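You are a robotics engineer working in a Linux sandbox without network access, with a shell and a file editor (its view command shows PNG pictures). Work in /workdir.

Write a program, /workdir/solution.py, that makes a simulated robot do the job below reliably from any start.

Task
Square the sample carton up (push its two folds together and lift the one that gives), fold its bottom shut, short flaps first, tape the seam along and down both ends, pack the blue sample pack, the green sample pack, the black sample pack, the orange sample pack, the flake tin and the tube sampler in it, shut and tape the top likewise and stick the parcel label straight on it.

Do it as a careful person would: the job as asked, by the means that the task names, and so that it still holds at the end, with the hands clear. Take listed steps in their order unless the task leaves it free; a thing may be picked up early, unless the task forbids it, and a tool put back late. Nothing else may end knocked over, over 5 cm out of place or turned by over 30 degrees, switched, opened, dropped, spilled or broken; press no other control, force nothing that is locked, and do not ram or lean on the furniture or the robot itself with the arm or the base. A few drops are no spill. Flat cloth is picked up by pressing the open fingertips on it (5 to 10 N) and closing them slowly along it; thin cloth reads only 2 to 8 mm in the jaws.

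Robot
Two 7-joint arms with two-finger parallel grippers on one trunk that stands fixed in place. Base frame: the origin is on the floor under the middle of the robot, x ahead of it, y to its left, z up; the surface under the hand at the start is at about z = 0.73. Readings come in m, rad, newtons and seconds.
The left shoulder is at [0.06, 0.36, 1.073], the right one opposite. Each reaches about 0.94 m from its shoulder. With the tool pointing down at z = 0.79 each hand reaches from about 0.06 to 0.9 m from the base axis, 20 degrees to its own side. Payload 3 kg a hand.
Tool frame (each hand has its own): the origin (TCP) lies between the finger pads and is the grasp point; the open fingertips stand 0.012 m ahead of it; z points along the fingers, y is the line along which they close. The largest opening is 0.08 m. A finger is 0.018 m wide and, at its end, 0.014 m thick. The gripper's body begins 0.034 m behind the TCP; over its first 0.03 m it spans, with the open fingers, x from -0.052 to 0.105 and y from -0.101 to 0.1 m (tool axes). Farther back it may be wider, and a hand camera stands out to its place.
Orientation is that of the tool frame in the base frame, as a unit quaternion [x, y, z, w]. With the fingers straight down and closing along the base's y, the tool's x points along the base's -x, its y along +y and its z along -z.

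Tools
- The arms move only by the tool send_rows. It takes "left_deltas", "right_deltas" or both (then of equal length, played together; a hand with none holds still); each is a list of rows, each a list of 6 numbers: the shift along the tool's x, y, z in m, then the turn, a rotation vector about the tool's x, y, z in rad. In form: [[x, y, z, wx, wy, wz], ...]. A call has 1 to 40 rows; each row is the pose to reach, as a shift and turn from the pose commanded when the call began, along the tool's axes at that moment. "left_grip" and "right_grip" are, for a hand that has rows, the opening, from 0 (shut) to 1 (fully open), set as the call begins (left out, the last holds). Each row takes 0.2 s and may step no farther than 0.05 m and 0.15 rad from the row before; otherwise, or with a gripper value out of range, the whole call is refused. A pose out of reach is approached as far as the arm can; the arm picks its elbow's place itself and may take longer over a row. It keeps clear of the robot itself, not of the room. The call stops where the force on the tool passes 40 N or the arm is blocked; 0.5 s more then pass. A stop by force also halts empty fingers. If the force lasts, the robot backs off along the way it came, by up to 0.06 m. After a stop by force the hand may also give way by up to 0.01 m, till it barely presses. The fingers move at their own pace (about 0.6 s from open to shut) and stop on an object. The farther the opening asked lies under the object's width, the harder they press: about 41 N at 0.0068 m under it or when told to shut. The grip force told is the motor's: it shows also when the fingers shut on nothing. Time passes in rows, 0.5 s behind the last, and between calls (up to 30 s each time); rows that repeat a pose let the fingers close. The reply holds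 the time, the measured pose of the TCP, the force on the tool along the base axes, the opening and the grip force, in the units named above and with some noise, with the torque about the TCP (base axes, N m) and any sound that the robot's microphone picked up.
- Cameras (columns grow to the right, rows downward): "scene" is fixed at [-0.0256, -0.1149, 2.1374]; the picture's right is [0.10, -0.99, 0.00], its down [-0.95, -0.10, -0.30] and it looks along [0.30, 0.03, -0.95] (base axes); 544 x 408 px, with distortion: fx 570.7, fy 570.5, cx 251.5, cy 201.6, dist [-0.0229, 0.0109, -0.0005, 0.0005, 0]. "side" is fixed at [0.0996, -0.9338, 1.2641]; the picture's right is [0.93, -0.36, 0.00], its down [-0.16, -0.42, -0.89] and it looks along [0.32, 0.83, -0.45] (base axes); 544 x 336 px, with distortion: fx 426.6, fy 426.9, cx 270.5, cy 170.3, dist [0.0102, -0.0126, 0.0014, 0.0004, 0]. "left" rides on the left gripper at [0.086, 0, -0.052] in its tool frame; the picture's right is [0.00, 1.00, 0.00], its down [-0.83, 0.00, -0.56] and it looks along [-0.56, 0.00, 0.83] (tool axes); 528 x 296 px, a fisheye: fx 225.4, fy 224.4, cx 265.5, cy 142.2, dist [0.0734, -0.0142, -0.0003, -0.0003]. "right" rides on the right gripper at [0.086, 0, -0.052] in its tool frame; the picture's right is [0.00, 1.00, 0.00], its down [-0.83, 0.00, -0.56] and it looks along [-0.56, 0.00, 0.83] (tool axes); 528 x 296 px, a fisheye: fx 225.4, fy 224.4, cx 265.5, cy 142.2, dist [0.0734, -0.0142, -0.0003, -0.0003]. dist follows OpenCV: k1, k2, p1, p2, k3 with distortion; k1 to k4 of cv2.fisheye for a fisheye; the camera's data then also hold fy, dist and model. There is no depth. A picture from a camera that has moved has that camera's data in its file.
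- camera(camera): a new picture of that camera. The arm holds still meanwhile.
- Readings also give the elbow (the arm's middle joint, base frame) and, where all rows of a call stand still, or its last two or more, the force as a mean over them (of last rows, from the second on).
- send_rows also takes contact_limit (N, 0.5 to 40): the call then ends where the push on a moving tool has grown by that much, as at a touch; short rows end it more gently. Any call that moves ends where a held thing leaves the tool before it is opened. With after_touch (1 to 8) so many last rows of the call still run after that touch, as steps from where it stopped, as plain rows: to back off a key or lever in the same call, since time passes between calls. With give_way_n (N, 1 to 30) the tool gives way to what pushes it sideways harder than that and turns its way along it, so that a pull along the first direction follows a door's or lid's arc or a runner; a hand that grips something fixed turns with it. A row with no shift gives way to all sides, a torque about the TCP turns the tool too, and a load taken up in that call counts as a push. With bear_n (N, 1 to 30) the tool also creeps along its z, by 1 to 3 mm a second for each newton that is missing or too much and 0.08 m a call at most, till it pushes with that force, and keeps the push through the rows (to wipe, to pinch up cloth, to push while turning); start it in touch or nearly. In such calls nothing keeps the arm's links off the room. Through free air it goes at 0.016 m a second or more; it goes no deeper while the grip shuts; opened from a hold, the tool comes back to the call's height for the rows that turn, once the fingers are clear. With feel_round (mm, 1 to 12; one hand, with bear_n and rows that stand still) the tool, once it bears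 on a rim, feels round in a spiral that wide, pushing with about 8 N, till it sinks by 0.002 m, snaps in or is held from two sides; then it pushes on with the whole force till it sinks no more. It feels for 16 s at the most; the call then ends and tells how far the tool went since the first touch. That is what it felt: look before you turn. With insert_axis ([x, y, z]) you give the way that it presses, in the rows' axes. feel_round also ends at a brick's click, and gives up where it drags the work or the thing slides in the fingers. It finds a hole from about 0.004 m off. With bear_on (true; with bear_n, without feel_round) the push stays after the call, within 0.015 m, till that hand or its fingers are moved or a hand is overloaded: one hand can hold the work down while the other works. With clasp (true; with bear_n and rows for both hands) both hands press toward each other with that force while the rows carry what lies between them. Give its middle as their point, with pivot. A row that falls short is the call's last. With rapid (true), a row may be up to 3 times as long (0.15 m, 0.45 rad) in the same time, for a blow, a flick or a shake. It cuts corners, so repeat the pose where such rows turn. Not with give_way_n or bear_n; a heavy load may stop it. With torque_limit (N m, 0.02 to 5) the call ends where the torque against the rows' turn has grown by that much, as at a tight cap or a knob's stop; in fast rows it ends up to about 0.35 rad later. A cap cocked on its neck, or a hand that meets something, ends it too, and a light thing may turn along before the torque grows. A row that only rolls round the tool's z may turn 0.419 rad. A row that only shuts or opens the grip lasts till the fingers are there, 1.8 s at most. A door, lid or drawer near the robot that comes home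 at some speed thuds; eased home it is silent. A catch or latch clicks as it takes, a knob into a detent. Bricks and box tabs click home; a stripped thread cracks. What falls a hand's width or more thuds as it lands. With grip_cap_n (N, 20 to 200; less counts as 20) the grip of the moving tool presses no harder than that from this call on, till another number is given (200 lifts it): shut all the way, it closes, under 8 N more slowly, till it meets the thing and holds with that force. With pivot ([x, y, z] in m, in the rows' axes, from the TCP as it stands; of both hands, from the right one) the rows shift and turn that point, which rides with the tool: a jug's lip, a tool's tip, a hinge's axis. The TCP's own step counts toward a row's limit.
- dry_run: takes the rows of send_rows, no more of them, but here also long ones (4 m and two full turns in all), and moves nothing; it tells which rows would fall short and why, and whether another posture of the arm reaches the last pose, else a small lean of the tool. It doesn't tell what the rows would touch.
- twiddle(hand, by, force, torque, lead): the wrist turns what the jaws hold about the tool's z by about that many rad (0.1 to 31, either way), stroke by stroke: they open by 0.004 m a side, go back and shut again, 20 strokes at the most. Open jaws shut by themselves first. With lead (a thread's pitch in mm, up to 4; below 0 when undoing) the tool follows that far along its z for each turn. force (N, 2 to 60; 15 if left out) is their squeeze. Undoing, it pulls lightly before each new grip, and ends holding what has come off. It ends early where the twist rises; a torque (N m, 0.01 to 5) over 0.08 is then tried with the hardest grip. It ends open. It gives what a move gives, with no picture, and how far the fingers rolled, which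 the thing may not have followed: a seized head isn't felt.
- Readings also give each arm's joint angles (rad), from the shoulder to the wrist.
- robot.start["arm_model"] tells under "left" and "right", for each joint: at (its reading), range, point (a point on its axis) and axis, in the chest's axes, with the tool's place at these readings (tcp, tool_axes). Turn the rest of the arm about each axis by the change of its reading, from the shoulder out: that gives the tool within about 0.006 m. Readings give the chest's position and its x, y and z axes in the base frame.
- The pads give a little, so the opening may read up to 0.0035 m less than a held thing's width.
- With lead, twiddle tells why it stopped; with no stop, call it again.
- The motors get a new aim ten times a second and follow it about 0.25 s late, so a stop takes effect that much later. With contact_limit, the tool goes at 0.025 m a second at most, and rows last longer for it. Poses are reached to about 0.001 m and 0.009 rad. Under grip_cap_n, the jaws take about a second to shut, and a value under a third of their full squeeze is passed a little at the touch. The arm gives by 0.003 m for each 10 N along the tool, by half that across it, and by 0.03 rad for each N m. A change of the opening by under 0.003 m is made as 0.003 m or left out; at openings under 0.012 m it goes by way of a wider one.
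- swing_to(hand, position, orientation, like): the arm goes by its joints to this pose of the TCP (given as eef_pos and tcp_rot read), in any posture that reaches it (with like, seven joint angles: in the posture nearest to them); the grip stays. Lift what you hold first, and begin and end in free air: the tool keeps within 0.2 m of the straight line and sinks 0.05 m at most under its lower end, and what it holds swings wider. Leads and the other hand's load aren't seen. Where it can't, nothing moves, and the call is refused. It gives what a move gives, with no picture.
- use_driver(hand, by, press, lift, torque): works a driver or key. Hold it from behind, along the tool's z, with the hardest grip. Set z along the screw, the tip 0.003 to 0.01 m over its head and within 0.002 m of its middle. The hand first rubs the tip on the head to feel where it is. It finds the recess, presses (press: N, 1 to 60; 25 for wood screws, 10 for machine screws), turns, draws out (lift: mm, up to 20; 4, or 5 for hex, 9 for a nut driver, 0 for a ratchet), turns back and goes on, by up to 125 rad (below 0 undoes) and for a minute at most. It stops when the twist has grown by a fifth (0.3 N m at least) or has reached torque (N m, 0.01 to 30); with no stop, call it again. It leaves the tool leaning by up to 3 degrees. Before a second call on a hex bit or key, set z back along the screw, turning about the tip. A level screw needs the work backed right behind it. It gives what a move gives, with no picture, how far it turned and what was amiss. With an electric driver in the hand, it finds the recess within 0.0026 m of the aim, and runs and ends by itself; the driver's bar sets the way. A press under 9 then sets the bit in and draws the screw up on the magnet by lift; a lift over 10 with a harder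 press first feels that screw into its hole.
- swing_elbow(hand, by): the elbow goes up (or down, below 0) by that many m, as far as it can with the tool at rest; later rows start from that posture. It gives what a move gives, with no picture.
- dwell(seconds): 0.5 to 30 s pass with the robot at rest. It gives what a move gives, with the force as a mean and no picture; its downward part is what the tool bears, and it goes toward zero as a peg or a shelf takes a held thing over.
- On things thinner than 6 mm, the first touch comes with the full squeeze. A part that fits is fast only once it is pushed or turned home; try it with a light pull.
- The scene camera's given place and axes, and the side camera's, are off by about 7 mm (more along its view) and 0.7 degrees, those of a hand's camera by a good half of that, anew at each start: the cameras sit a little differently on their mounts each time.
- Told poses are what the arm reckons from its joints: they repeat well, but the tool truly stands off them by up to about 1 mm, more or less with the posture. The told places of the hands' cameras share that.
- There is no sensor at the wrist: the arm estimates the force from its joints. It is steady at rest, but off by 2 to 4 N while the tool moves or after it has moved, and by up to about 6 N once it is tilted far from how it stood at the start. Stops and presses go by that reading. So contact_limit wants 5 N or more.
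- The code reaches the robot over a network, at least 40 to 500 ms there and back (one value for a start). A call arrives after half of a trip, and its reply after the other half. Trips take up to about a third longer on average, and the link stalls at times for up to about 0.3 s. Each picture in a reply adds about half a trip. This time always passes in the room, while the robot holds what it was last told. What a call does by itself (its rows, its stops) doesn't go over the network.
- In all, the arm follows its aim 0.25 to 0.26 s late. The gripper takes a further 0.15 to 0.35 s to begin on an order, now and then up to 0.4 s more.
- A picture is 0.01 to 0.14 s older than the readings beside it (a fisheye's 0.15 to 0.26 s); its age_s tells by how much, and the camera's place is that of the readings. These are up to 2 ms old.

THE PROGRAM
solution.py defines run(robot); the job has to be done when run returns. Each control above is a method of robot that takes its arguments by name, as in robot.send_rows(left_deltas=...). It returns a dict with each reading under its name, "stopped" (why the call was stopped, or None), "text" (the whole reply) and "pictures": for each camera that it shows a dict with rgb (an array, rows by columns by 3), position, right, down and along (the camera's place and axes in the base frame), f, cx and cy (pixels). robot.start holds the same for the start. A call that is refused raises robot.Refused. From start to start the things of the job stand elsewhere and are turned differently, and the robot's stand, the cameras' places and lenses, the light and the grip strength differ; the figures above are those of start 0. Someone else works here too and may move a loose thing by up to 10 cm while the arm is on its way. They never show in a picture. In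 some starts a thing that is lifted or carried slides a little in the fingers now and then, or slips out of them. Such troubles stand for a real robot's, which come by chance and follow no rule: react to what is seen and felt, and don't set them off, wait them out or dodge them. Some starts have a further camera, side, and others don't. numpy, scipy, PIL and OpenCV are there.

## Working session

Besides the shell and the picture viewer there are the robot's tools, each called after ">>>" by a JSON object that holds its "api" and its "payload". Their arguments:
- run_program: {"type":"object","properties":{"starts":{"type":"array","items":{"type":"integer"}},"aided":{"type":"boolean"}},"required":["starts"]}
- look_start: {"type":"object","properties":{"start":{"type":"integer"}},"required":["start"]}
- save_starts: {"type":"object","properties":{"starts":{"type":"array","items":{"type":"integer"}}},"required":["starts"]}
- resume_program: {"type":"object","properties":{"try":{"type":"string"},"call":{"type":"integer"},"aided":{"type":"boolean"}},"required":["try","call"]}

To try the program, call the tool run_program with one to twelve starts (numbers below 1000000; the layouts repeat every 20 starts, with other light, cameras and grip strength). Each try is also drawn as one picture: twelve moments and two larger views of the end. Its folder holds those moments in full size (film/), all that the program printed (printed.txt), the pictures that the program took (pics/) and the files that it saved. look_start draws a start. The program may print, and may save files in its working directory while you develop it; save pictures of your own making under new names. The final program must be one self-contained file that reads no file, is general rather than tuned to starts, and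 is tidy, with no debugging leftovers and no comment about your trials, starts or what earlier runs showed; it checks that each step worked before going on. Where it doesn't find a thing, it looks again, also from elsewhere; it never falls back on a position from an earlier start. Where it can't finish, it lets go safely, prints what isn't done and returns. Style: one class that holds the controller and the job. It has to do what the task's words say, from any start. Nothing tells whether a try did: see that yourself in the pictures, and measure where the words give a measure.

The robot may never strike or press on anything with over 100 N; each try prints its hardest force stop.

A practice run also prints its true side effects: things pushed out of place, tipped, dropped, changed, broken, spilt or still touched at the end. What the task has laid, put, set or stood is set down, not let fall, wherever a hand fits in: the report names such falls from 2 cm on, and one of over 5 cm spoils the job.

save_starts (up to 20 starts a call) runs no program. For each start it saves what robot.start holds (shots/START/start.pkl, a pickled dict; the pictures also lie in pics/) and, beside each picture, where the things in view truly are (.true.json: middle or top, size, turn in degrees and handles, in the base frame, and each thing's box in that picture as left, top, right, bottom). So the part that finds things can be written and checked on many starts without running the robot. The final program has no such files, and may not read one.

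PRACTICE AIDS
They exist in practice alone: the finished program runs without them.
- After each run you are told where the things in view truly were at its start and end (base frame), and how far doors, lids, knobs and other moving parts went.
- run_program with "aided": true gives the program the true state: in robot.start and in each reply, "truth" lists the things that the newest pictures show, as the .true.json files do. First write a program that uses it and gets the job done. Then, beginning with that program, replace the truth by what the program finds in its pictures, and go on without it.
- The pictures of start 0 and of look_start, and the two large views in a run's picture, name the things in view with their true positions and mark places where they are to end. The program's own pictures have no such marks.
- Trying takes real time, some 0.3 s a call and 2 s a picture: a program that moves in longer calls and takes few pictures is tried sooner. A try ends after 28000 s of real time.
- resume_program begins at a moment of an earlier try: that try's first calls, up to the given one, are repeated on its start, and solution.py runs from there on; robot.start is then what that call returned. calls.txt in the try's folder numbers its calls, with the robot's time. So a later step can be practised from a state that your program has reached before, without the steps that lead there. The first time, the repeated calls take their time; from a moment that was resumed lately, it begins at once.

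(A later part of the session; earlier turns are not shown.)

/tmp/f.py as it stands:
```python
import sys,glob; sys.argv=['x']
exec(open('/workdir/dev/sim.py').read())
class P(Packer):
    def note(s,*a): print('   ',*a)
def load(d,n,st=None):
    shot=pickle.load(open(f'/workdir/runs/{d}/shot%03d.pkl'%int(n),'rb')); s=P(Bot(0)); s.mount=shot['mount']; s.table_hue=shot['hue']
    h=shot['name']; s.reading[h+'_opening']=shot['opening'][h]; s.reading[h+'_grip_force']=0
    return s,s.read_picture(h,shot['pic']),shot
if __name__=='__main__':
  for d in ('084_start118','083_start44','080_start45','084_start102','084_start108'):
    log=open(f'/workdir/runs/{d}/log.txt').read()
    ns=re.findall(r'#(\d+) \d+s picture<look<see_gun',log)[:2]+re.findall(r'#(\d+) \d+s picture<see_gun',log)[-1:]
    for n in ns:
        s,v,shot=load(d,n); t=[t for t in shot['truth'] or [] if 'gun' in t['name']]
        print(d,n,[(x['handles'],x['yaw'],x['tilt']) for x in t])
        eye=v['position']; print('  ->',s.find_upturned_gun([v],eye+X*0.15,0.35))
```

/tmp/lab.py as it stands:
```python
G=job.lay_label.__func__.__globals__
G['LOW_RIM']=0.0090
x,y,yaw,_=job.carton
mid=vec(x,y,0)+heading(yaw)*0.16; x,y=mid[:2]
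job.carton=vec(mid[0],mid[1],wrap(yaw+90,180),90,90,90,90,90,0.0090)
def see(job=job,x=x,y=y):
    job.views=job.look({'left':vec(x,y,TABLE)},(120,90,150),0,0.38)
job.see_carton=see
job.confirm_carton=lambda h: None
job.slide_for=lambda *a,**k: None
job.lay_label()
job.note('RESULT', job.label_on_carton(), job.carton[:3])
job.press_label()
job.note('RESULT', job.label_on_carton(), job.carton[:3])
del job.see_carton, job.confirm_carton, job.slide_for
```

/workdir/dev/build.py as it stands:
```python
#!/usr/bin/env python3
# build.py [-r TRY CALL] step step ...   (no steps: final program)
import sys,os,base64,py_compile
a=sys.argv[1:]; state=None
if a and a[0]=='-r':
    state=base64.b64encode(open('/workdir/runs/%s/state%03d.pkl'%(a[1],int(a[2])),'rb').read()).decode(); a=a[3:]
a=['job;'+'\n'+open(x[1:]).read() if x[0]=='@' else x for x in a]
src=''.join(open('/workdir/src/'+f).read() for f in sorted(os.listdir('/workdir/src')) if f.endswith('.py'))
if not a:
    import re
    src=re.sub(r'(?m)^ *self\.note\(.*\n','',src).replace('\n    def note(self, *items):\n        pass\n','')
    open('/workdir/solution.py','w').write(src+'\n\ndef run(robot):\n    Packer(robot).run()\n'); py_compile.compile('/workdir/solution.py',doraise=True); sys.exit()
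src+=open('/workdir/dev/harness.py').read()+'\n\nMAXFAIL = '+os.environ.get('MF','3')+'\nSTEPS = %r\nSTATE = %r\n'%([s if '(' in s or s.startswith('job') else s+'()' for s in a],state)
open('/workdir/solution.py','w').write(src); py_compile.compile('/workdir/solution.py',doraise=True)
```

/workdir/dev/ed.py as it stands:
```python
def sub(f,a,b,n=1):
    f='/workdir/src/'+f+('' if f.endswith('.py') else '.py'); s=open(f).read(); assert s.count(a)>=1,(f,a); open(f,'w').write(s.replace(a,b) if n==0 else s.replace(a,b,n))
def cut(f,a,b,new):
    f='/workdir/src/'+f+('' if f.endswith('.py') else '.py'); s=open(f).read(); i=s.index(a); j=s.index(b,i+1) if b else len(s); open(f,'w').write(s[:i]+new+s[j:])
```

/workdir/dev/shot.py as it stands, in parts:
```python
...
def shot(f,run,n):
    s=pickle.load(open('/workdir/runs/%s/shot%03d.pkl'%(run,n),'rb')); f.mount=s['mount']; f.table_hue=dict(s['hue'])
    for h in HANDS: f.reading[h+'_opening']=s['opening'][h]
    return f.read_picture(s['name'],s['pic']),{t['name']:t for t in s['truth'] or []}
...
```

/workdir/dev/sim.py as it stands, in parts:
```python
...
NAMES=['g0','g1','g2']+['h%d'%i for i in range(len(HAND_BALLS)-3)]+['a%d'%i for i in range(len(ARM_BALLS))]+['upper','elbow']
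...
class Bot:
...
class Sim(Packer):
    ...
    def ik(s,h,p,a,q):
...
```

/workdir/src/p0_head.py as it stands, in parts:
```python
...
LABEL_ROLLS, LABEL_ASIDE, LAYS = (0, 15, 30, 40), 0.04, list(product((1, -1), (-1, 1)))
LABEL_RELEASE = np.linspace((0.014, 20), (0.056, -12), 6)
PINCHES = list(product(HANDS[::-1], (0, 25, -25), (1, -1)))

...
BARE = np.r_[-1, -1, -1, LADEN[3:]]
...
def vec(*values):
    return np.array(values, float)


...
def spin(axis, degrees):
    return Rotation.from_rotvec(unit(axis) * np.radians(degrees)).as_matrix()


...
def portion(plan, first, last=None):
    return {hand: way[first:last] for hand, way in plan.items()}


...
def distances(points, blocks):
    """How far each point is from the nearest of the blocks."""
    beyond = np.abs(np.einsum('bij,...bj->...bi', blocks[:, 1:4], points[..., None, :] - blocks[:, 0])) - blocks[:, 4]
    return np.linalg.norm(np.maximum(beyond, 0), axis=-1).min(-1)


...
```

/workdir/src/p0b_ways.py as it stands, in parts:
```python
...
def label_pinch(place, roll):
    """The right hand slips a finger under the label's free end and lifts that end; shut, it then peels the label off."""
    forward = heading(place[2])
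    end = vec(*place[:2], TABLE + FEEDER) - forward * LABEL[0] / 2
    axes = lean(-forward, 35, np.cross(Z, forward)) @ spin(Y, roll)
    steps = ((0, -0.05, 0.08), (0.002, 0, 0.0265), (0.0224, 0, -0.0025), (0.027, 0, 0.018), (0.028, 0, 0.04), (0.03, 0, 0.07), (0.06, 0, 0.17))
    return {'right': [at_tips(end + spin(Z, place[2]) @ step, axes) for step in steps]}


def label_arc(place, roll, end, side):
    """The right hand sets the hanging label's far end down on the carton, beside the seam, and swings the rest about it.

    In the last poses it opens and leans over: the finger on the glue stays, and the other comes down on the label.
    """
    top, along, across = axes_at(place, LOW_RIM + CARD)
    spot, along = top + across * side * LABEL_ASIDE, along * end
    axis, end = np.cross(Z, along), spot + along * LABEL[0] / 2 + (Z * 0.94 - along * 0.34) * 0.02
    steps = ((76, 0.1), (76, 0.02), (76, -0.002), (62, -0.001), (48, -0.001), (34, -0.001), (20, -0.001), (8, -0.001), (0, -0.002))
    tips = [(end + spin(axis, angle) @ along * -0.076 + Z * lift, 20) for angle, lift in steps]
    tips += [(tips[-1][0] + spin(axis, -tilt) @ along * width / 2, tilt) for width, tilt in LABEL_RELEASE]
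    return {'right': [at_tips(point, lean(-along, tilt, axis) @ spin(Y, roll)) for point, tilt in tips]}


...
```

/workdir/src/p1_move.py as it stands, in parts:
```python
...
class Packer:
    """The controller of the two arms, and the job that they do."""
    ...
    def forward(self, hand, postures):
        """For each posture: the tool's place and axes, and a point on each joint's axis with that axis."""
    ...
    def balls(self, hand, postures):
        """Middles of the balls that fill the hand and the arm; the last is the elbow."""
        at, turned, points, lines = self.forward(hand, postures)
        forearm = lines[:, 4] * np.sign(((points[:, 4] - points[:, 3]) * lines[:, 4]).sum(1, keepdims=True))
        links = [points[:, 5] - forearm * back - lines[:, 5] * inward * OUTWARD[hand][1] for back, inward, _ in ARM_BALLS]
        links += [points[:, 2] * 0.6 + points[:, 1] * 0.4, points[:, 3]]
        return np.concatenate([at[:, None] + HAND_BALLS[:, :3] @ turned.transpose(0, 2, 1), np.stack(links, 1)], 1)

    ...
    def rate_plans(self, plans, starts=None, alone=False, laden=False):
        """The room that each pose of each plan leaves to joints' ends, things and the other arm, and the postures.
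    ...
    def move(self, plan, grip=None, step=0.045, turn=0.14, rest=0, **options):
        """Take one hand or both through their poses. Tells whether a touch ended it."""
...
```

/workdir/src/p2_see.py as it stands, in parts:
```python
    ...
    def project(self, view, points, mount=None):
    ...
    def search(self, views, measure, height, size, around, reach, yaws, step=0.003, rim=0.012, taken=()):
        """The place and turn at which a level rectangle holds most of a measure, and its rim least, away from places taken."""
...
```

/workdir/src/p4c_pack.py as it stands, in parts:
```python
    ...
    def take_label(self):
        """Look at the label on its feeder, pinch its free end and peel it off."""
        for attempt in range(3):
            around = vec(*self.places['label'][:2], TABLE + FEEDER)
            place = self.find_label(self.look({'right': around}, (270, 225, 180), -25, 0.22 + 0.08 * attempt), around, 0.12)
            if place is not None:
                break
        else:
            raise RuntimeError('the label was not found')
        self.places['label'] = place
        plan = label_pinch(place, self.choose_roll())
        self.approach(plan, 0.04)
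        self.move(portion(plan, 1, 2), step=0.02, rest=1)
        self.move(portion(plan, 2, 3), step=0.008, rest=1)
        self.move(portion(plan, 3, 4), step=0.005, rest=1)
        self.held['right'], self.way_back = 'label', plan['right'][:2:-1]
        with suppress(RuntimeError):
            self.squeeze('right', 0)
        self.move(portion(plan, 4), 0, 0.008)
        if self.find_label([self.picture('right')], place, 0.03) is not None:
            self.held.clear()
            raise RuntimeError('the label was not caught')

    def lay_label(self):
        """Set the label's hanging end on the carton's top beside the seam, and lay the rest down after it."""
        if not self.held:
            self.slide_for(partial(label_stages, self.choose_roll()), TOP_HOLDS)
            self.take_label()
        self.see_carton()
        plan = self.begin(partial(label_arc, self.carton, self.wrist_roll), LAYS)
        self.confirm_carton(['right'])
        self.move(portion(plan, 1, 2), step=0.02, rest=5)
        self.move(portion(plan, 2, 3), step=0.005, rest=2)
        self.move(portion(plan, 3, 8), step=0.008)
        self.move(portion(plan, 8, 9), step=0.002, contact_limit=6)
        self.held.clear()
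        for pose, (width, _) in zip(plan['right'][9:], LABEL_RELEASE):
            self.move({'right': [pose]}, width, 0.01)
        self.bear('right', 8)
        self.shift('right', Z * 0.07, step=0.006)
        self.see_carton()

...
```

```bash
cd /workdir; for s in 132 137 136 121; do echo "--- $s"; sed -n '/==== job/,$p' runs/087_start$s/log.txt | grep -E "lay_label|label|RESULT|rank" | cut -c1-200 | sed 's/ T .*label=/ T label=/' | tail -n +1 | awk 'NR>12 || /121/' | head -42; done
```

```text
--- 132
#20 40s picture<take_label<lay_label right 
label [ 0.4851 -0.4626 45.0241] 0.119 0.015
rank (120,) [1. 1. 1.]
rank (-1, -1) [ 1.      1.      0.2333 -0.5638]
      T label=[0.424,-0.127,0.899],77.0,74
#26 60s lay_label<<module>  r p[ 0.4343 -0.1342  0.8658] F[ 0.2 -1.2  0.8] o0.0003 
      T label=[0.422,-0.128,0.819],77.0,75
#27 62s lay_label<<module>  r p[ 0.4346 -0.1342  0.8442] F[-0.7  0.8  1. ] o0.0003 
      T label=[0.421,-0.128,0.798],77.0,73
#28 66s lay_label<<module>  r p[ 0.4895 -0.1468  0.7816] F[-0.7  1.1  1. ] o0.0003 
      T label=[0.45,-0.134,0.766],77.0,16
#29 68s lay_label<<module>  r p[ 0.4906 -0.147   0.7711] F[0.1 0.  1.5] o0.0003 
      T label=[0.451,-0.134,0.761],77.0,0
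#30 69s lay_label<<module>  r p[ 0.4848 -0.1457  0.7728] F[ 0.9  1.4 -0.3] o0.0143 
      T label=[0.449,-0.134,0.761],77.0,1
#31 71s lay_label<<module>  r p[ 0.4783 -0.1446  0.7737] F[-0.4  1.5 -0.8] o0.0224 
      T label=[0.448,-0.133,0.761],76.0,1
#32 72s lay_label<<module>  r p[ 0.4735 -0.1431  0.7729] F[1.4 1.  0.2] o0.0305 
      T label=[0.447,-0.133,0.761],76.0,0
#33 74s lay_label<<module>  r p[ 0.4678 -0.1419  0.7712] F[ 0.  -0.3  0. ] o0.0394 
      T label=[0.446,-0.132,0.761],76.0,0
#34 75s lay_label<<module>  r p[ 0.4629 -0.1406  0.7685] F[ 0.7  0.  -1. ] o0.0475 
      T label=[0.445,-0.132,0.762],76.0,0
#35 77s lay_label<<module>  r p[ 0.4575 -0.1394  0.7649] F[ 1.7 -0.1  0.5] o0.0564 
      T label=[0.443,-0.132,0.76],75.0,1
#36 80s bear<lay_label<<module>  r p[ 0.4574 -0.1393  0.7623] F[ 0.5 -0.9  7.8] o0.0562 
      T label=[0.443,-0.133,0.759],75.0,2
#37 84s lay_label<<module>  r p[ 0.4575 -0.14    0.8293] F[ 0.9  0.4 -3.1] o0.0564 
      T label=[0.458,-0.135,0.743],75.0,0
rank (120,) [1. 1. 1.]
label [  0.4556  -0.1347 -14.421 ] 0.853 1.0
RESULT [  0.4556  -0.1347 -14.421 ] [  0.4699  -0.1043 -12.8433]
label [  0.4556  -0.1347 -14.421 ] 0.853 1.0
rank ('right', 180) [0.7005 0.7521 0.7521 0.6772]
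#46 108s press_label<<module>  r p[ 0.4936 -0.1435  0.7623] F[ 0.5  1.1 -0.2] o0.0354 
#47 111s bear<press_label<<module>  r p[ 0.4944 -0.1439  0.7537] F[ 0.8 -0.6  9.8] o0.0351 
      T label=[0.458,-0.136,0.74],76.0,2
#48 113s press_label<<module>  r p[ 0.4934 -0.144   0.7856] F[ 0.6 -0.2 -2.5] o0.0354 
      T label=[0.457,-0.135,0.743],75.0,0
#49 115s press_label<<module>  r p[ 0.4546 -0.1344  0.759 ] F[ 0.1 -0.7  0. ] o0.0354 
#50 118s bear<press_label<<module>  r p[ 0.4552 -0.1348  0.7536] F[-2.2 -0.4  6.9] o0.0354 
      T label=[0.457,-0.135,0.74],75.0,2
--- 137
#20 40s picture<take_label<lay_label right 
label [ 0.649  -0.4631 39.4849] 0.154 0.045
rank (120,) [1. 1. 1.]
rank (-1, -1) [1.     0.8793 0.6816 0.5518]
      T label=[0.718,-0.133,0.895],-71.0,74
#26 56s lay_label<<module>  r p[ 0.7048 -0.1363  0.8663] F[0.9 0.5 0.1] o0.0004 
      T label=[0.718,-0.132,0.816],-71.0,75
#27 58s lay_label<<module>  r p[ 0.705  -0.1365  0.8447] F[-0.2 -0.2  1.5] o0.0004 
      T label=[0.723,-0.131,0.796],-72.0,70
#28 62s lay_label<<module>  r p[ 0.6515 -0.1551  0.7824] F[-0.6 -1.4  0.2] o0.0004 
      T label=[0.691,-0.142,0.765],-71.0,9
#29 64s lay_label<<module>  r p[ 0.6505 -0.155   0.772 ] F[ 0.7 -0.4  2.8] o0.0004 stopped in row 6 (right hand): the force on the tool changed by as much as was asked; the commanded pose now lies on 
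      T label=[0.69,-0.14,0.758],-71.0,2
#30 65s lay_label<<module>  r p[ 0.656  -0.1538  0.7718] F[-0.2  0.2 -0.1] o0.0144 
      T label=[0.692,-0.139,0.759],-69.0,0
#31 67s lay_label<<module>  r p[ 0.6613 -0.1512  0.7725] F[ 0.1 -0.4  0.1] o0.0224 
      T label=[0.693,-0.138,0.76],-69.0,0
#32 68s lay_label<<module>  r p[ 0.6667 -0.1495  0.7724] F[ 0.1 -2.1  1. ] o0.0304 
      T label=[0.694,-0.138,0.761],-69.0,0
#33 70s lay_label<<module>  r p[ 0.6722 -0.1482  0.7705] F[-0.5 -2.1  1.2] o0.0393 
#34 72s lay_label<<module>  r p[ 0.6775 -0.146   0.7679] F[-1.2 -2.2  2.7] o0.0475 
      T label=[0.695,-0.137,0.761],-69.0,0
#35 73s lay_label<<module>  r p[ 0.682  -0.1446  0.7645] F[ 0.  -2.8  2.4] o0.0566 
      T label=[0.699,-0.137,0.759],-67.0,1
#36 76s bear<lay_label<<module>  r p[ 0.6829 -0.1444  0.7621] F[-1.6 -2.9  8.1] o0.0559 
      T label=[0.7,-0.137,0.758],-67.0,2
#37 80s lay_label<<module>  r p[ 0.6819 -0.1443  0.8298] F[ 1.  -1.4  0.7] o0.0564 
      T label=[0.688,-0.141,0.744],-67.0,0
rank (120,) [1. 1. 1.]
label [ 0.689  -0.1403 23.0166] 0.832 1.0
RESULT [ 0.689  -0.1403 23.0166] [ 0.6643 -0.105  18.886 ]
label [ 0.689  -0.1403 23.0166] 0.832 1.0
rank ('right', 180) [ 0.7357  0.7357 -2.     -2.    ]
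#46 104s press_label<<module>  r p[ 0.7263 -0.1244  0.7632] F[1.6 0.  0.1] o0.0354 
#47 107s bear<press_label<<module>  r p[ 0.7273 -0.1244  0.7541] F[-0.1 -0.8  8.7] o0.0356 
      T label=[0.689,-0.141,0.74],-66.0,2
#48 108s press_label<<module>  r p[ 0.7264 -0.1245  0.7868] F[0.1 0.5 0.2] o0.0354 
      T label=[0.688,-0.141,0.744],-67.0,0
#49 110s press_label<<module>  r p[ 0.6879 -0.1401  0.7593] F[ 0.3 -2.8  1.9] o0.0354 
#50 114s bear<press_label<<module>  r p[ 0.689  -0.1401  0.7541] F[-2.8 -2.6  7.9] o0.0354 
      T label=[0.689,-0.141,0.74],-67.0,2
#51 115s press_label<<module>  r p[ 0.6878 -0.1406  0.7845] F[ 0.2 -1.8 -1.6] o0.0354 
--- 136
#20 36s picture<take_label<lay_label right 
label [ 0.5169 -0.4666 44.6749] 0.174 0.032
rank (120,) [1. 1. 1.]
rank (-1, -1) [ 0.945   1.      0.0396 -0.4109]
      T label=[0.516,-0.259,1.09],96.0,75
      T label=[0.515,-0.159,0.895],96.0,74
#28 55s approach<begin<lay_label  r p[ 0.5299 -0.1552  0.9449] F[-0.2 -1.4 -1.5] o0.0003 
      T label=[0.516,-0.159,0.895],96.0,75
#29 58s lay_label<<module>  r p[ 0.5299 -0.155   0.8656] F[ 1.2 -0.3 -0.6] o0.0003 
      T label=[0.516,-0.158,0.815],96.0,75
#30 60s lay_label<<module>  r p[ 0.5301 -0.1552  0.8432] F[ 0.8 -2.2 -0.7] o0.0003 
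      T label=[0.513,-0.159,0.796],96.0,54
#31 63s lay_label<<module>  r p[ 0.587  -0.1488  0.7808] F[ 0.9 -0.9  0.4] o0.0003 
      T label=[0.545,-0.155,0.765],96.0,10
#32 65s lay_label<<module>  r p[ 0.5874 -0.1497  0.7712] F[-0.1 -1.5  4.2] o0.0003 
      T label=[0.545,-0.156,0.758],96.0,2
#33 66s lay_label<<module>  r p[ 0.5805 -0.1498  0.7713] F[ 2.6 -0.8 -1.5] o0.0144 
      T label=[0.546,-0.154,0.763],95.0,24
#34 67s lay_label<<module>  r p[ 0.576  -0.1502  0.7721] F[ 2.5  0.1 -0.8] o0.0224 
      T label=[0.546,-0.154,0.763],95.0,25
#35 69s lay_label<<module>  r p[ 0.5698 -0.1508  0.7718] F[ 2.2 -0.4 -1.5] o0.0304 
      T label=[0.545,-0.154,0.764],95.0,27
#36 70s lay_label<<module>  r p[ 0.5642 -0.1514  0.7705] F[ 2.  -0.5 -2.2] o0.0394 
      T label=[0.544,-0.154,0.765],95.0,28
#37 71s lay_label<<module>  r p[ 0.5591 -0.1523  0.7681] F[ 1.1 -2.1 -0.6] o0.0474 
      T label=[0.545,-0.154,0.767],96.0,31
#38 73s lay_label<<module>  r p[ 0.5537 -0.153   0.7641] F[ 2.9 -0.5 -1.4] o0.0563 
      T label=[0.539,-0.154,0.763],93.0,29
#39 76s bear<lay_label<<module>  r p[ 0.5542 -0.1532  0.762 ] F[ 1.7 -2.2  7.9] o0.0563 
      T label=[0.539,-0.155,0.762],93.0,28
#40 79s lay_label<<module>  r p[ 0.5532 -0.1527  0.8283] F[ 0.8 -1.8 -2.1] o0.0563 
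      T label=[0.546,-0.153,0.743],93.0,0
rank (120,) [1. 1. 1.]
label [ 0.5464 -0.1528  3.123 ] 0.829 1.0
RESULT [ 0.5464 -0.1528  3.123 ] [ 0.554  -0.1153  6.0184]
label [ 0.5464 -0.1528  3.123 ] 0.829 1.0
rank ('right', 180) [0.7121 0.7121 0.7121 0.7121]
#48 98s press_label<<module>  r p[ 0.5872 -0.1511  0.7622] F[-0.4 -1.   0.8] o0.0354 
#49 101s bear<press_label<<module>  r p[ 0.5875 -0.1512  0.7533] F[ 0.4 -3.5  8.2] o0.0350 
      T label=[0.546,-0.154,0.74],93.0,2
#50 102s press_label<<module>  r p[ 0.5867 -0.1507  0.7859] F[ 0.7 -1.6 -1.5] o0.0354 
      T label=[0.545,-0.153,0.743],93.0,0
--- 121
```

```bash
cd /workdir; sed -n '/==== job/,$p' runs/087_start121/log.txt | cut -c1-300; echo; sed -n '/==== 18/,$p' runs/086_start121/log.txt | head -22 | cut -c1-200; for s in 137 136; do sed -n '/==== job/,$p' runs/087_start$s/log.txt | grep -B1 -E " c=| in=" | cut -c1-170; done
```

```text
==== job; G=job.lay_label.__func__.__globals_
rank (30,) [ 0.411   0.6856  0.1594 -0.4351]
rank (270,) [1. 1. 1.]
#10 11s glide<rise<park  l p[0.4278 0.0732 1.0802] F[-0.1 -3.4  2.4] o0.0800 
      T bT=0
#11 14s glide<park<approach  l p[0.4204 0.5    1.1003] F[-0.2 -2.5  1.1] o0.0800 
      T fT=0
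#12 20s glide<approach<begin  r p[ 0.3956 -0.5275  0.9391] F[-0.8  2.4 -0.5] o0.0800 
#13 20s picture<look<take_label right 
label [ 0.3949 -0.5093 -7.5665] 0.919 0.824
rank (30,) [ 0.4308  0.7108  0.1812 -0.4376]
#14 21s glide<approach<take_label  r p[ 0.3255 -0.5564  0.8933] F[ 0.6  3.8 -0.5] o0.0400 
#15 23s take_label<lay_label<<module>  r p[ 0.3339 -0.5081  0.8399] F[-0.1  2.2  0.9] o0.0400 
#16 25s take_label<lay_label<<module>  r p[ 0.3417 -0.5103  0.8289] F[-2.9  3.9  1.2] o0.0396 stopped in row 5 (right hand): the force on the tool passed its limit at 49 N (the readings are from after the stop); the commanded pose is now the measured one
FAILED RuntimeError('stopped in row 5 (right hand): the force on the tool passed its limit at 49 N (the readings are from after the stop); the commanded pose is now the measured one')

==== 18 laying the label on
rank (30,) [ 0.4106  0.686   0.1588 -0.4379]
places 416 [  0.4304   0.018  -10.0263] 1.15
rank (270,) [1. 1. 1.]
#467 986s glide<rise<park  l p[0.3686 0.1246 1.0802] F[ 1.3 -1.   0.2] o0.0796 
#468 988s glide<park<approach  l p[0.419  0.5004 1.0999] F[-0.3 -2.6  2.3] o0.0796 
#469 993s glide<approach<begin  r p[ 0.3951 -0.5296  0.9397] F[-1.5  2.  -0.1] o0.0800 
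#470 993s picture<look<take_label right 
label [ 0.3944 -0.5087 -7.996 ] 0.911 0.777
rank (30,) [ 0.4131  0.6905  0.163  -0.436 ]
#471 995s glide<approach<take_label  r p[ 0.3244 -0.5545  0.8935] F[-0.6  2.5  0.3] o0.0400 
elbow [[ 0.12  -0.433 -1.121  2.923  0.768  0.592 -0.106]] [[-0.3004 -0.2445 -0.6455  2.8898  1.0315  0.7683 -0.2804]]
#472 996s lift_elbows<glide<approach  r p[ 0.3243 -0.5549  0.8935] F[-1.9  1.5 -0.2] o0.0400 
elbow [-0.237 -0.257 -0.712  2.89   1.007  0.75  -0.264]
#473 998s take_label<lay_label  r p[ 0.3332 -0.5063  0.8399] F[-3.1  2.5 -1.5] o0.0400 
#474 1000s take_label<lay_label  r p[ 0.3534 -0.5094  0.8106] F[-1.   1.9 -0.6] o0.0400 
#475 1002s take_label<lay_label  r p[ 0.3581 -0.5105  0.8312] F[-1.   1.1 -1.7] o0.0400 
#476 1004s squeeze<take_label<lay_label  r p[ 0.3575 -0.5096  0.8314] F[-1.7  1.4 -0.5] o0.0004 
      T pack0+1=0.052,-0.003,0.749,y0,t0 pack0-1=-0.029,-0.004,0.748,y1,t7 pack1+1=0.058,-0.001,0.772,y1,t0 pack1-1=-0.028,-0.004,0.771,y1,t7  tin2+1=0.049,-0.005,0.795,y1,t0 pler2-1=-0.020,-0.005,0.7
#477 1009s take_label<lay_label  r p[ 0.3906 -0.5147  0.9836] F[-1.3  2.8 -1.5] o0.0004 
#478 1009s picture<take_label<lay_label right 
label [ 0.3687 -0.4938 15.    ] 0.074 0
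#28 62s lay_label<<module>  r p[ 0.6515 -0.1551  0.7824] F[-0.6 -1.4  0.2] o0.0004 
      T in=[0.57,0.032,0.813] label=[0.691,-0.142,0.765],-71.0,9
#29 64s lay_label<<module>  r p[ 0.6505 -0.155   0.772 ] F[ 0.7 -0.4  2.8] o0.0004 stopped in row 6 (right hand): the force on the tool changed by as much as was asked; t
      T in=[0.568,0.031,0.817] label=[0.69,-0.14,0.758],-71.0,2
#30 65s lay_label<<module>  r p[ 0.656  -0.1538  0.7718] F[-0.2  0.2 -0.1] o0.0144 
      T in=[0.566,0.031,0.813] label=[0.692,-0.139,0.759],-69.0,0
--
#35 73s lay_label<<module>  r p[ 0.682  -0.1446  0.7645] F[ 0.  -2.8  2.4] o0.0566 
      T in=[0.565,0.025,0.816] label=[0.699,-0.137,0.759],-67.0,1
#36 76s bear<lay_label<<module>  r p[ 0.6829 -0.1444  0.7621] F[-1.6 -2.9  8.1] o0.0559 
      T in=[0.565,0.024,0.817] label=[0.7,-0.137,0.758],-67.0,2
#37 80s lay_label<<module>  r p[ 0.6819 -0.1443  0.8298] F[ 1.  -1.4  0.7] o0.0564 
      T in=[0.564,0.027,0.813] label=[0.688,-0.141,0.744],-67.0,0
--
#47 107s bear<press_label<<module>  r p[ 0.7273 -0.1244  0.7541] F[-0.1 -0.8  8.7] o0.0356 
      T in=[0.565,0.024,0.817] label=[0.689,-0.141,0.74],-66.0,2
#48 108s press_label<<module>  r p[ 0.7264 -0.1245  0.7868] F[0.1 0.5 0.2] o0.0354 
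      T in=[0.565,0.027,0.813] label=[0.688,-0.141,0.744],-67.0,0
--
#50 114s bear<press_label<<module>  r p[ 0.689  -0.1401  0.7541] F[-2.8 -2.6  7.9] o0.0354 
      T in=[0.566,0.024,0.817] label=[0.689,-0.141,0.74],-67.0,2
#51 115s press_label<<module>  r p[ 0.6878 -0.1406  0.7845] F[ 0.2 -1.8 -1.6] o0.0354 
      T in=[0.565,0.027,0.813] label=[0.688,-0.142,0.743],-67.0,0
--
#53 120s bear<press_label<<module>  r p[ 0.6519 -0.1563  0.7539] F[-2.8 -2.6  7.8] o0.0353 
      T in=[0.566,0.025,0.817] label=[0.688,-0.142,0.74],-67.0,2
#54 122s press_label<<module>  r p[ 0.6513 -0.1563  0.7857] F[ 0.4 -0.8 -0.1] o0.0354 
      T in=[0.565,0.028,0.813] label=[0.688,-0.141,0.743],-67.0,0
#32 65s lay_label<<module>  r p[ 0.5874 -0.1497  0.7712] F[-0.1 -1.5  4.2] o0.0003 
      T in=[0.494,0.037,0.817] label=[0.545,-0.156,0.758],96.0,2
#33 66s lay_label<<module>  r p[ 0.5805 -0.1498  0.7713] F[ 2.6 -0.8 -1.5] o0.0144 
      T in=[0.489,0.041,0.813] label=[0.546,-0.154,0.763],95.0,24
--
#37 71s lay_label<<module>  r p[ 0.5591 -0.1523  0.7681] F[ 1.1 -2.1 -0.6] o0.0474 
      T in=[0.49,0.04,0.813] label=[0.545,-0.154,0.767],96.0,31
#38 73s lay_label<<module>  r p[ 0.5537 -0.153   0.7641] F[ 2.9 -0.5 -1.4] o0.0563 
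      T in=[0.489,0.041,0.816] label=[0.539,-0.154,0.763],93.0,29
#39 76s bear<lay_label<<module>  r p[ 0.5542 -0.1532  0.762 ] F[ 1.7 -2.2  7.9] o0.0563 
      T in=[0.489,0.04,0.817] label=[0.539,-0.155,0.762],93.0,28
#40 79s lay_label<<module>  r p[ 0.5532 -0.1527  0.8283] F[ 0.8 -1.8 -2.1] o0.0563 
      T in=[0.489,0.043,0.813] label=[0.546,-0.153,0.743],93.0,0
--
#49 101s bear<press_label<<module>  r p[ 0.5875 -0.1512  0.7533] F[ 0.4 -3.5  8.2] o0.0350 
      T in=[0.489,0.04,0.817] label=[0.546,-0.154,0.74],93.0,2
#50 102s press_label<<module>  r p[ 0.5867 -0.1507  0.7859] F[ 0.7 -1.6 -1.5] o0.0354 
      T in=[0.489,0.043,0.813] label=[0.545,-0.153,0.743],93.0,0
--
#52 107s bear<press_label<<module>  r p[ 0.5461 -0.1524  0.7536] F[-2.5 -2.6  8. ] o0.0350 
      T in=[0.489,0.041,0.817] label=[0.546,-0.153,0.74],93.0,2
#53 108s press_label<<module>  r p[ 0.5461 -0.1522  0.7855] F[ 0.3 -0.1 -3.1] o0.0354 
      T in=[0.489,0.044,0.813] label=[0.546,-0.153,0.743],93.0,0
--
#55 113s bear<press_label<<module>  r p[ 0.5062 -0.155   0.7536] F[-1.2 -2.5  6.9] o0.0352 
      T in=[0.49,0.041,0.817] label=[0.546,-0.153,0.74],93.0,2
#56 114s press_label<<module>  r p[ 0.5057 -0.1558  0.7865] F[ 1.6 -1.5 -1.8] o0.0354 
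      T in=[0.489,0.044,0.813] label=[0.545,-0.152,0.743],93.0,0
```

View /workdir/runs/087_start121/film.png

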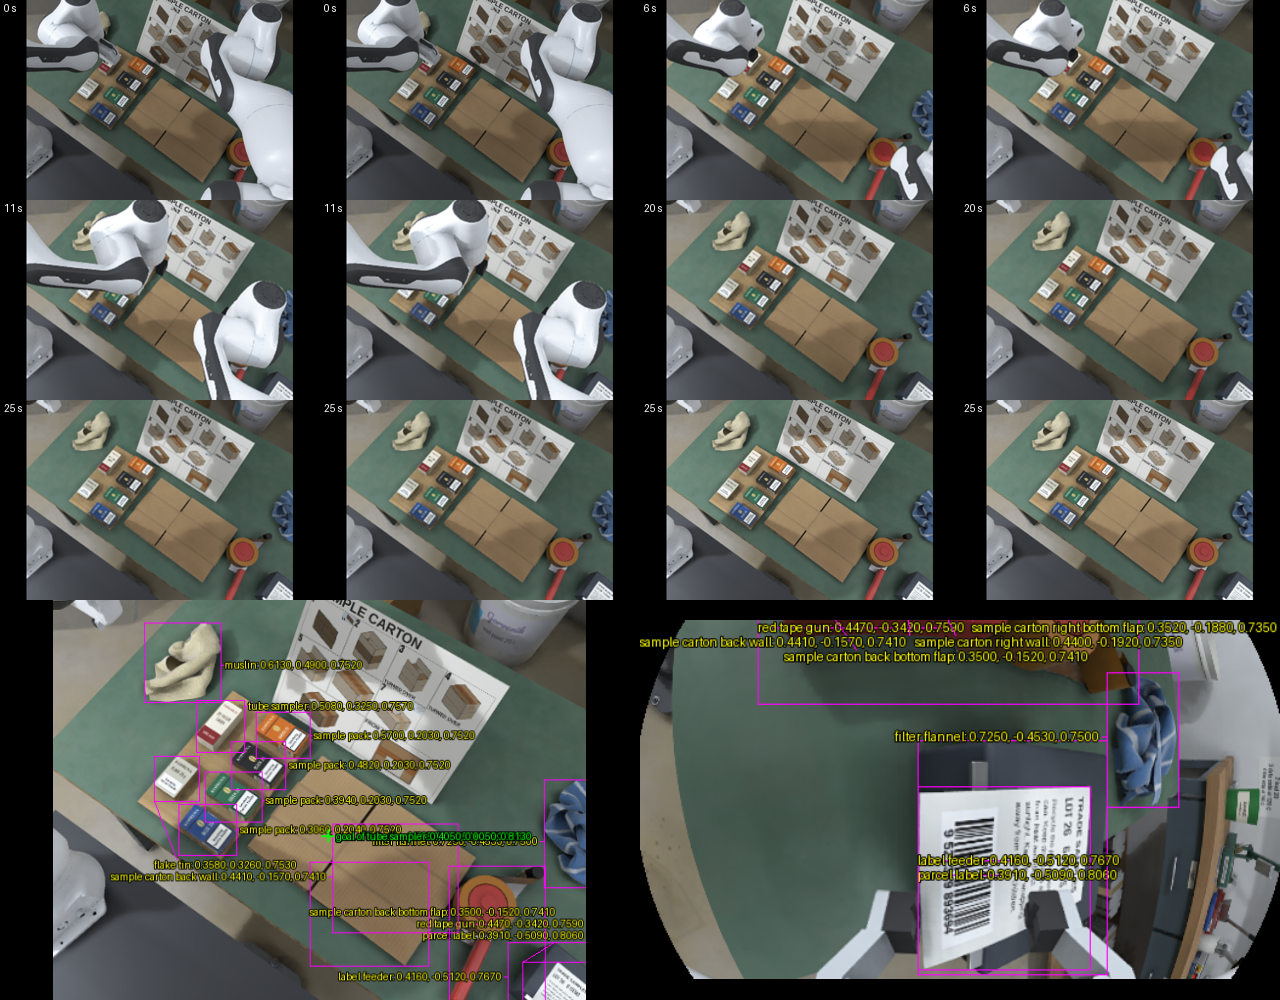

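```bash
cd /workdir; cat > /tmp/b.py <<'E'
import sys; sys.argv=['x']
exec(open('/workdir/dev/sim.py').read())
import glob
for run,f in (('087_start121','state009.pkl'),('086_start121',sorted(glob.glob('/workdir/runs/086_start121/state*'))[-3].split('/')[-1])):
  s=Packer(Bot(1))
  st=pickle.load(open(f'/workdir/runs/{run}/{f}','rb')); s.__dict__.update(st)
  print(f,s.places)
  plan=label_pinch(vec(0.3949,-0.5093,-7.5665),30)
  room,post=s.rate_plans([plan],alone=True)
  print(room.T)
  for q,pose in list(zip(post['right'][:,0],plan['right']))[1:4]:
    b=s.balls('right',q[None])[0]
    print(pose[0],q)
    for n,bl in s.things.items():
        d=(distances(b,bl)-BARE)[3:]; 
        if d.min()<0.05: print('    ',n,d.min(),NAMES[3+d.argmin()],b[3+d.argmin()])
E
python3 /tmp/b.py; ls runs/087_start121/pics | tail -3;  ls runs/087_start121/film
```

```text
state009.pkl {'board': array([ 0.429,  0.263, -0.434]), 'gun': array([ 0.482, -0.324,  6.095]), 'label': array([ 0.396, -0.506, -7.667]), 'leaflet': array([ 0.631,  0.066, -1.309])}
[[0.545 0.431 0.732 0.664 0.571 0.469 0.579]]
[ 0.334 -0.507  0.84 ] [-0.496 -0.04  -0.266  2.908  1.441  0.768 -0.56 ]
[ 0.354 -0.51   0.811] [-0.466  0.124 -0.244  2.817  1.573  0.791 -0.659]
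     feeder 0.021257870488256128 h12 [ 0.323 -0.568  0.844]
[ 0.358 -0.511  0.832] [-0.46   0.041 -0.245  2.838  1.511  0.772 -0.573]
     feeder 0.03960348459256204 h12 [ 0.327 -0.568  0.865]
state466.pkl {'board': array([ 0.429,  0.253, -0.407]), 'gun': array([ 0.504, -0.309,  4.172]), 'label': array([ 0.394, -0.507, -7.645]), 'leaflet': array([ 0.63 ,  0.065, -1.472]), 'gun home': array([ 0.504, -0.309,  4.172])}
[[0.545 0.431 0.732 0.664 0.571 0.469 0.579]]
[ 0.334 -0.507  0.84 ] [-0.496 -0.04  -0.266  2.908  1.441  0.768 -0.56 ]
[ 0.354 -0.51   0.811] [-0.466  0.124 -0.244  2.817  1.573  0.791 -0.659]
     feeder 0.020516876905888236 h12 [ 0.323 -0.568  0.844]
[ 0.358 -0.511  0.832] [-0.46   0.041 -0.245  2.838  1.511  0.772 -0.573]
     feeder 0.03917351777647207 h12 [ 0.327 -0.568  0.865]
010_right.png
016_right.json
016_right.png
00_0s.png
01_0s.png
02_6s.png
03_6s.png
04_11s.png
05_11s.png
06_20s.png
07_20s.png
08_25s.png
09_25s.png
10_25s.png
11_25s.png
```

```bash
cd /workdir; cat > /tmp/b.py <<'E'
import sys; sys.argv=['x']
exec(open('/workdir/dev/sim.py').read())
for run in ('087_start121','086_start121'):
    f=open(f'/workdir/runs/{run}/ik.pkl','rb'); A=[]
    while 1:
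        try: A.append(pickle.load(f))
        except EOFError: break
    s=Packer(Bot(1))
    print(run)
    for h,q0,aim,d,q1 in A:
        at=s.forward(h,q1[None])[0][0]
        if h=='right' and at[1]<-0.5 and at[0]<0.4 and at[2]<0.95: print(at,q1,'elbow',s.balls(h,q1[None])[0,-1],'wrist',s.balls(h,q1[None])[0,-8])
E
python3 /tmp/b.py; grep -h -A4 "take_label<lay_label  r" runs/08[3-6]_*/log.txt | grep "take_label<lay_label  r" | grep -v squeeze | awk '{ if ($0 ~ /0\.8[01][0-9]* *\]/) print }' | cut -c1-120
```

```text
087_start121
[ 0.396 -0.528  0.94 ] [-0.239 -0.173 -0.368  2.613  0.37   0.972  0.726] elbow [ 0.074 -0.394  1.398] wrist [ 0.336 -0.556  1.155]
[ 0.326 -0.557  0.894] [-0.155 -0.264 -0.799  2.883  0.986  0.742 -0.26 ] elbow [ 0.024 -0.414  1.393] wrist [ 0.213 -0.573  1.088]
[ 0.333 -0.508  0.84 ] [ 0.017 -0.054 -0.778  2.908  1.426  0.735 -0.553] elbow [ 0.102 -0.417  1.392] wrist [ 0.244 -0.534  1.044]
086_start121
[ 0.395 -0.529  0.94 ] [-0.01  -0.197 -0.6    2.615  0.3    0.962  0.782] elbow [ 0.064 -0.407  1.396] wrist [ 0.333 -0.559  1.154]
[ 0.324 -0.555  0.894] [ 0.12  -0.433 -1.121  2.923  0.768  0.592 -0.106] elbow [-0.031 -0.446  1.375] wrist [ 0.2   -0.567  1.081]
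[ 0.333 -0.507  0.84 ] [-0.077 -0.054 -0.686  2.913  1.443  0.742 -0.562] elbow [ 0.102 -0.416  1.392] wrist [ 0.242 -0.533  1.044]
[ 0.353 -0.51   0.811] [-0.056  0.152 -0.644  2.82   1.609  0.846 -0.663] elbow [ 0.17  -0.416  1.375] wrist [ 0.27  -0.542  1.017]
[ 0.358 -0.511  0.832] [-0.049  0.049 -0.653  2.84   1.531  0.789 -0.579] elbow [ 0.138 -0.414  1.385] wrist [ 0.268 -0.538  1.036]
[ 0.357 -0.51   0.832] [-0.049  0.047 -0.653  2.843  1.532  0.787 -0.581] elbow [ 0.137 -0.414  1.386] wrist [ 0.268 -0.537  1.036]
#496 1095s take_label<lay_label  r p[ 0.3809 -0.5133  0.8118] F[ 2.7 -1.   1.2] o0.0400 
#484 1119s take_label<lay_label  r p[ 0.3506 -0.5111  0.8108] F[1.3 0.  3.2] o0.0399 
#490 1012s take_label<lay_label  r p[ 0.4894 -0.5674  0.8127] F[-0.9  0.7  1.5] o0.0400 
#487 1017s take_label<lay_label  r p[ 0.4098 -0.4105  0.8104] F[-0.9 -1.1 -0.5] o0.0400 
#417 893s take_label<lay_label  r p[ 0.5009 -0.4584  0.812 ] F[ 0.  -2.5  5.8] o0.0399 
#425 982s take_label<lay_label  r p[ 0.4786 -0.4108  0.8115] F[ 0.  -2.6  0.7] o0.0400 
#563 1231s take_label<lay_label  r p[ 0.4044 -0.5069  0.8123] F[-1.2 -0.4  2.5] o0.0400 
#447 946s take_label<lay_label  r p[ 0.4604 -0.4677  0.8121] F[ 0.2 -1.3  0.4] o0.0398 
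#551 1278s take_label<lay_label  r p[ 0.3909 -0.5096  0.8117] F[-3.2  0.5 -0.4] o0.0398 
#523 1356s take_label<lay_label  r p[ 0.3887 -0.5573  0.8118] F[0.8 4.4 1.1] o0.0400 
#464 1182s take_label<lay_label  r p[ 0.3863 -0.5086  0.8116] F[-0.7  1.4  0.3] o0.0399 
#468 1020s take_label<lay_label  r p[ 0.6136 -0.4589  0.8124] F[-1.7 -0.7 -0.6] o0.0400 
#549 1144s take_label<lay_label  r p[ 0.4142 -0.4549  0.812 ] F[-0.3 -0.8 -0.8] o0.0400 
#472 1088s take_label<lay_label  r p[ 0.4546 -0.4109  0.812 ] F[-3.8 -1.9  0.8] o0.0400 
#522 1134s take_label<lay_label  r p[ 0.384  -0.5181  0.8122] F[ 0.2 -2.2  0.3] o0.0400 
#474 1000s take_label<lay_label  r p[ 0.3534 -0.5094  0.8106] F[-1.   1.9 -0.6] o0.0400 
#509 1232s take_label<lay_label  r p[ 0.4658 -0.4664  0.8122] F[-1.1  0.  -0.1] o0.0400 
#419 972s take_label<lay_label  r p[ 0.4869 -0.569   0.8126] F[-2.7 -2.3  0.1] o0.0400 
#466 1168s take_label<lay_label  r p[ 0.5034 -0.4195  0.812 ] F[-0.8  1.2  1.3] o0.0402 
#448 998s take_label<lay_label  r p[ 0.4085 -0.4136  0.8102] F[-1.   2.4  0.8] o0.0398 
#457 1087s take_label<lay_label  r p[ 0.4714 -0.4528  0.8118] F[ 0.9 -0.1 -0.8] o0.0400 
#486 1151s take_label<lay_label  r p[ 0.425  -0.5438  0.8115] F[ 1.5 -0.3 -0.6] o0.0400 
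#524 1230s take_label<lay_label  r p[ 0.4602 -0.4168  0.812 ] F[-0.2  3.  -2.3] o0.0400 
#531 1234s take_label<lay_label  r p[ 0.6376 -0.4618  0.8123] F[0.6 1.6 1.3] o0.0399 
#486 1191s take_label<lay_label  r p[ 0.4758 -0.4099  0.8123] F[-3.2 -3.3  0.6] o0.0400 
```

View /workdir/runs/087_start121/pics/016_right.png

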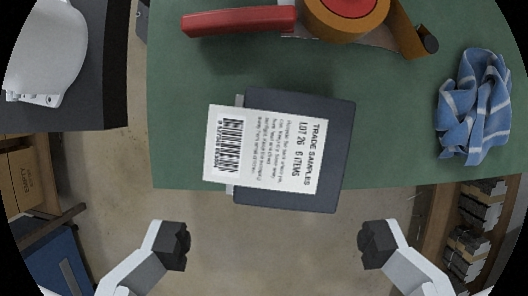

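```bash
cd /workdir; cat > /tmp/l.py <<'E'
exec(open('/tmp/f.py').read().split("if __name__")[0])
for d in sorted(os.listdir('/workdir/runs')):
    if d[:3] not in ('083','084','086','087'): continue
    try: log=open(f'/workdir/runs/{d}/log.txt').read()
    except Exception: continue
    m=re.search(r'#(\d+) \d+s picture<look<take_label.*\n(?: +T .*\n)?label \[(.*?)\]',log)
    if not m: continue
    try: s,v,shot=load(d,m[1])
    except Exception as e: print(d,e); continue
    t=[t for t in shot['truth'] or [] if t['name']=='parcel label']
    if not t: continue
    e=np.array(m[2].split(),float); print(d, (e[:2]-t[0]['centre'][:2]).round(4), round(e[2]-t[0]['yaw']-90,1), t[0]['centre'][2], t[0]['foot_top_z'], shot['mount']['right'].round(4))
    if d=='087_start121':
        img=cv2.resize(v['rgb'],None,fx=4,fy=4,interpolation=cv2.INTER_CUBIC).copy()
        for c,col in ((vec(*t[0]['centre']),(255,0,0)),(vec(*e[:2],0.805),(0,0,255))):
            P=c+np.array([(a*0.057,b*0.038,0) for a,b in ((1,1),(1,-1),(-1,-1),(-1,1))])@spin(Z,-e[2])
            cv2.polylines(img,[((s.project(v,P)+0.5)*4).astype(np.int32)],True,col,1)
        cv2.imwrite('/workdir/v/lab.png',img[300:900,700:1500,::-1])
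E
python3 /tmp/l.py
```

```text
083_start40 [-0.001  0.005] 0.3 0.805 [0.804, 0.806] [-0.    -0.005 -0.002 -0.004 -0.006  0.005]
083_start41 [ 0.001 -0.001] 0.5 0.805 [0.804, 0.806] [ 0.001 -0.002  0.004 -0.012 -0.004  0.002]
083_start46 [0.004 0.004] 0.4 0.805 [0.804, 0.806] [-0.002 -0.005 -0.    -0.004  0.005  0.   ]
083_start71 [0.004 0.004] -0.1 0.805 [0.804, 0.806] [ 0.001 -0.001  0.    -0.015  0.007 -0.004]
083_start76 [-0.002  0.001] -0.2 0.805 [0.804, 0.806] [ 0.002 -0.001 -0.001 -0.004  0.004 -0.002]
083_start79 [0.001 0.001] 0.2 0.805 [0.804, 0.806] [ 0.    -0.002  0.004 -0.004  0.005 -0.004]
084_start102 [-0.001  0.003] -0.1 0.805 [0.804, 0.806] [-0.001 -0.003  0.    -0.009 -0.001  0.   ]
084_start103 [-0.001  0.001] 0.4 0.805 [0.804, 0.806] [-0.002 -0.001  0.002 -0.005 -0.002  0.002]
084_start104 [-0.005  0.   ] -0.4 0.805 [0.804, 0.806] [-0.001  0.007 -0.008  0.004 -0.005 -0.003]
084_start105 [0.001 0.004] -0.3 0.805 [0.804, 0.806] [-0.001 -0.005  0.003 -0.013  0.004  0.006]
084_start108 [-0.004  0.   ] -0.4 0.805 [0.804, 0.806] [-0.002 -0.001 -0.006 -0.006  0.008  0.002]
084_start109 [-0.001  0.002] 0.2 0.805 [0.804, 0.806] [-0.     0.001  0.008 -0.002  0.009  0.001]
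084_start114 [0.003 0.004] -0.1 0.805 [0.804, 0.806] [ 0.002 -0.006 -0.004 -0.002  0.002 -0.002]
084_start115 [-0.001  0.003] 0.3 0.805 [0.804, 0.806] [ 0.001 -0.001  0.007 -0.009  0.006  0.01 ]
086_start120 [0.002 0.   ] 0.3 0.805 [0.804, 0.806] [ 0.    -0.004  0.013 -0.003  0.001 -0.005]
086_start121 [0.003 0.   ] 0.0 0.805 [0.804, 0.806] [-0.001 -0.006  0.009 -0.006 -0.004 -0.007]
086_start123 [0.004 0.002] 0.6 0.805 [0.804, 0.806] [-0.001 -0.005  0.005  0.001  0.004 -0.009]
086_start126 [0.001 0.002] 0.2 0.805 [0.804, 0.806] [-0.002 -0.005  0.008 -0.004  0.002  0.006]
086_start130 [0.    0.004] 0.6 0.805 [0.804, 0.806] [-0.001 -0.002  0.001 -0.01   0.005  0.004]
086_start131 [0.003 0.001] -0.2 0.805 [0.804, 0.806] [ 0.001 -0.002  0.009 -0.008  0.009  0.002]
086_start132 [0.004 0.005] -0.1 0.805 [0.804, 0.806] [ 0.003 -0.002 -0.004 -0.009  0.004 -0.001]
086_start133 [0.002 0.006] -0.3 0.805 [0.804, 0.806] [ 0.001 -0.    -0.007 -0.003  0.01   0.01 ]
086_start137 [-0.001  0.004] -0.6 0.805 [0.804, 0.806] [ 0.001 -0.002  0.003  0.008  0.001  0.005]
086_start139 [-0.001  0.001] -0.0 0.805 [0.804, 0.806] [-0.001 -0.    -0.003 -0.002  0.009  0.004]
087_start121 [ 0.004 -0.   ] 0.4 0.805 [0.804, 0.806] [-0.001 -0.005  0.01  -0.006 -0.002 -0.006]
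087_start132 'numpy.ndarray' object is not callable
087_start136 'numpy.ndarray' object is not callable
087_start137 'numpy.ndarray' object is not callable
```

View /workdir/v/lab.png

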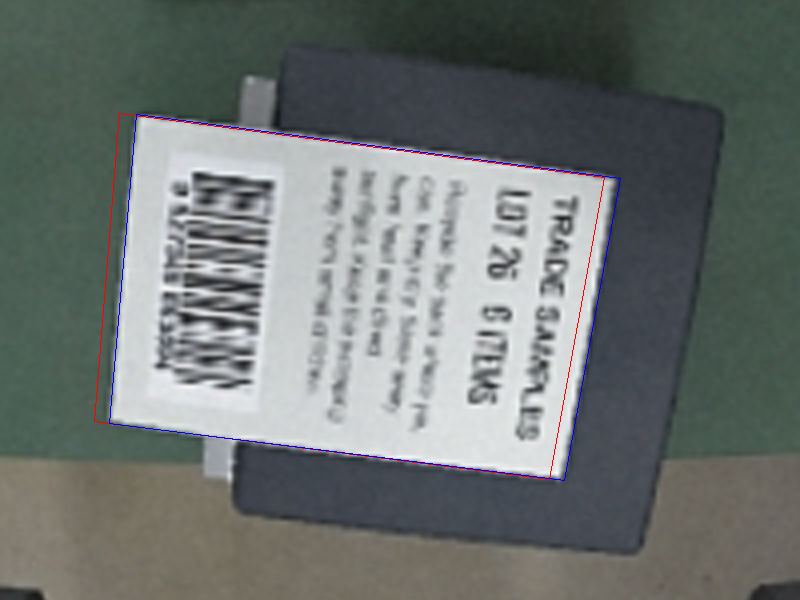

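```bash
cd /workdir; cat > /tmp/e.py <<'E'
exec(open('/workdir/dev/ed.py').read())
sub('p0_head',"LABEL_RELEASE = np.linspace((0.014, 20), (0.056, -12), 6)\n","LABEL_OPENINGS = np.linspace(0.014, 0.056, 6)\n")
sub('p0b_ways',"""    tips += [(tips[-1][0] + spin(axis, -tilt) @ along * width / 2, tilt) for width, tilt in LABEL_RELEASE]
""","""    tips += [(tips[-1][0] + spin(axis, -tilt) @ along * width / 2, tilt)
             for width, tilt in (*product(LABEL_OPENINGS, [20]), *product(LABEL_OPENINGS[-1:], (4, -12)))]
""")
sub('p4c_pack',"""        for pose, (width, _) in zip(plan['right'][9:], LABEL_RELEASE):
            self.move({'right': [pose]}, width, 0.01)
""","""        for poses, width in zip(pairwise(plan['right'][8:]), LABEL_OPENINGS):
            self.move({'right': poses}, width)
        self.move(portion(plan, -2), turn=0.06)
""")
sub('p0b_ways',"""    steps = ((0, -0.05, 0.08), (0.002, 0, 0.0265), (0.0224, 0, -0.0025), (0.027, 0, 0.018), (0.028, 0, 0.04), (0.03, 0, 0.07), (0.06, 0, 0.17))
""","""    steps = ((0, -0.05, 0.08), (-0.004, 0, 0.0265), (0.0164, 0, -0.0025), (0.0218, 0, -0.0025),
             (0.027, 0, 0.018), (0.028, 0, 0.04), (0.03, 0, 0.07), (0.06, 0, 0.17))
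""")
sub('p4c_pack',"""        self.move(portion(plan, 3, 4), step=0.005, rest=1)
        self.held['right'], self.way_back = 'label', plan['right'][:2:-1]""","""        self.move(portion(plan, 3, 5), step=0.005, rest=1)
        self.held['right'], self.way_back = 'label', plan['right'][:3:-1]""")
sub('p4c_pack',"self.move(portion(plan, 4), 0, 0.008)","self.move(portion(plan, 5), 0, 0.008)")
E
python3 /tmp/e.py; python3 dev/build.py 0 @/tmp/lab.py; (python3 dev/sim.py 0 1 2 5 8 > /tmp/simA.txt 2>&1 &); (python3 dev/sim.py 7 4 9 17 18 > /tmp/simB.txt 2>&1 &)
```

```text
(no output)
```

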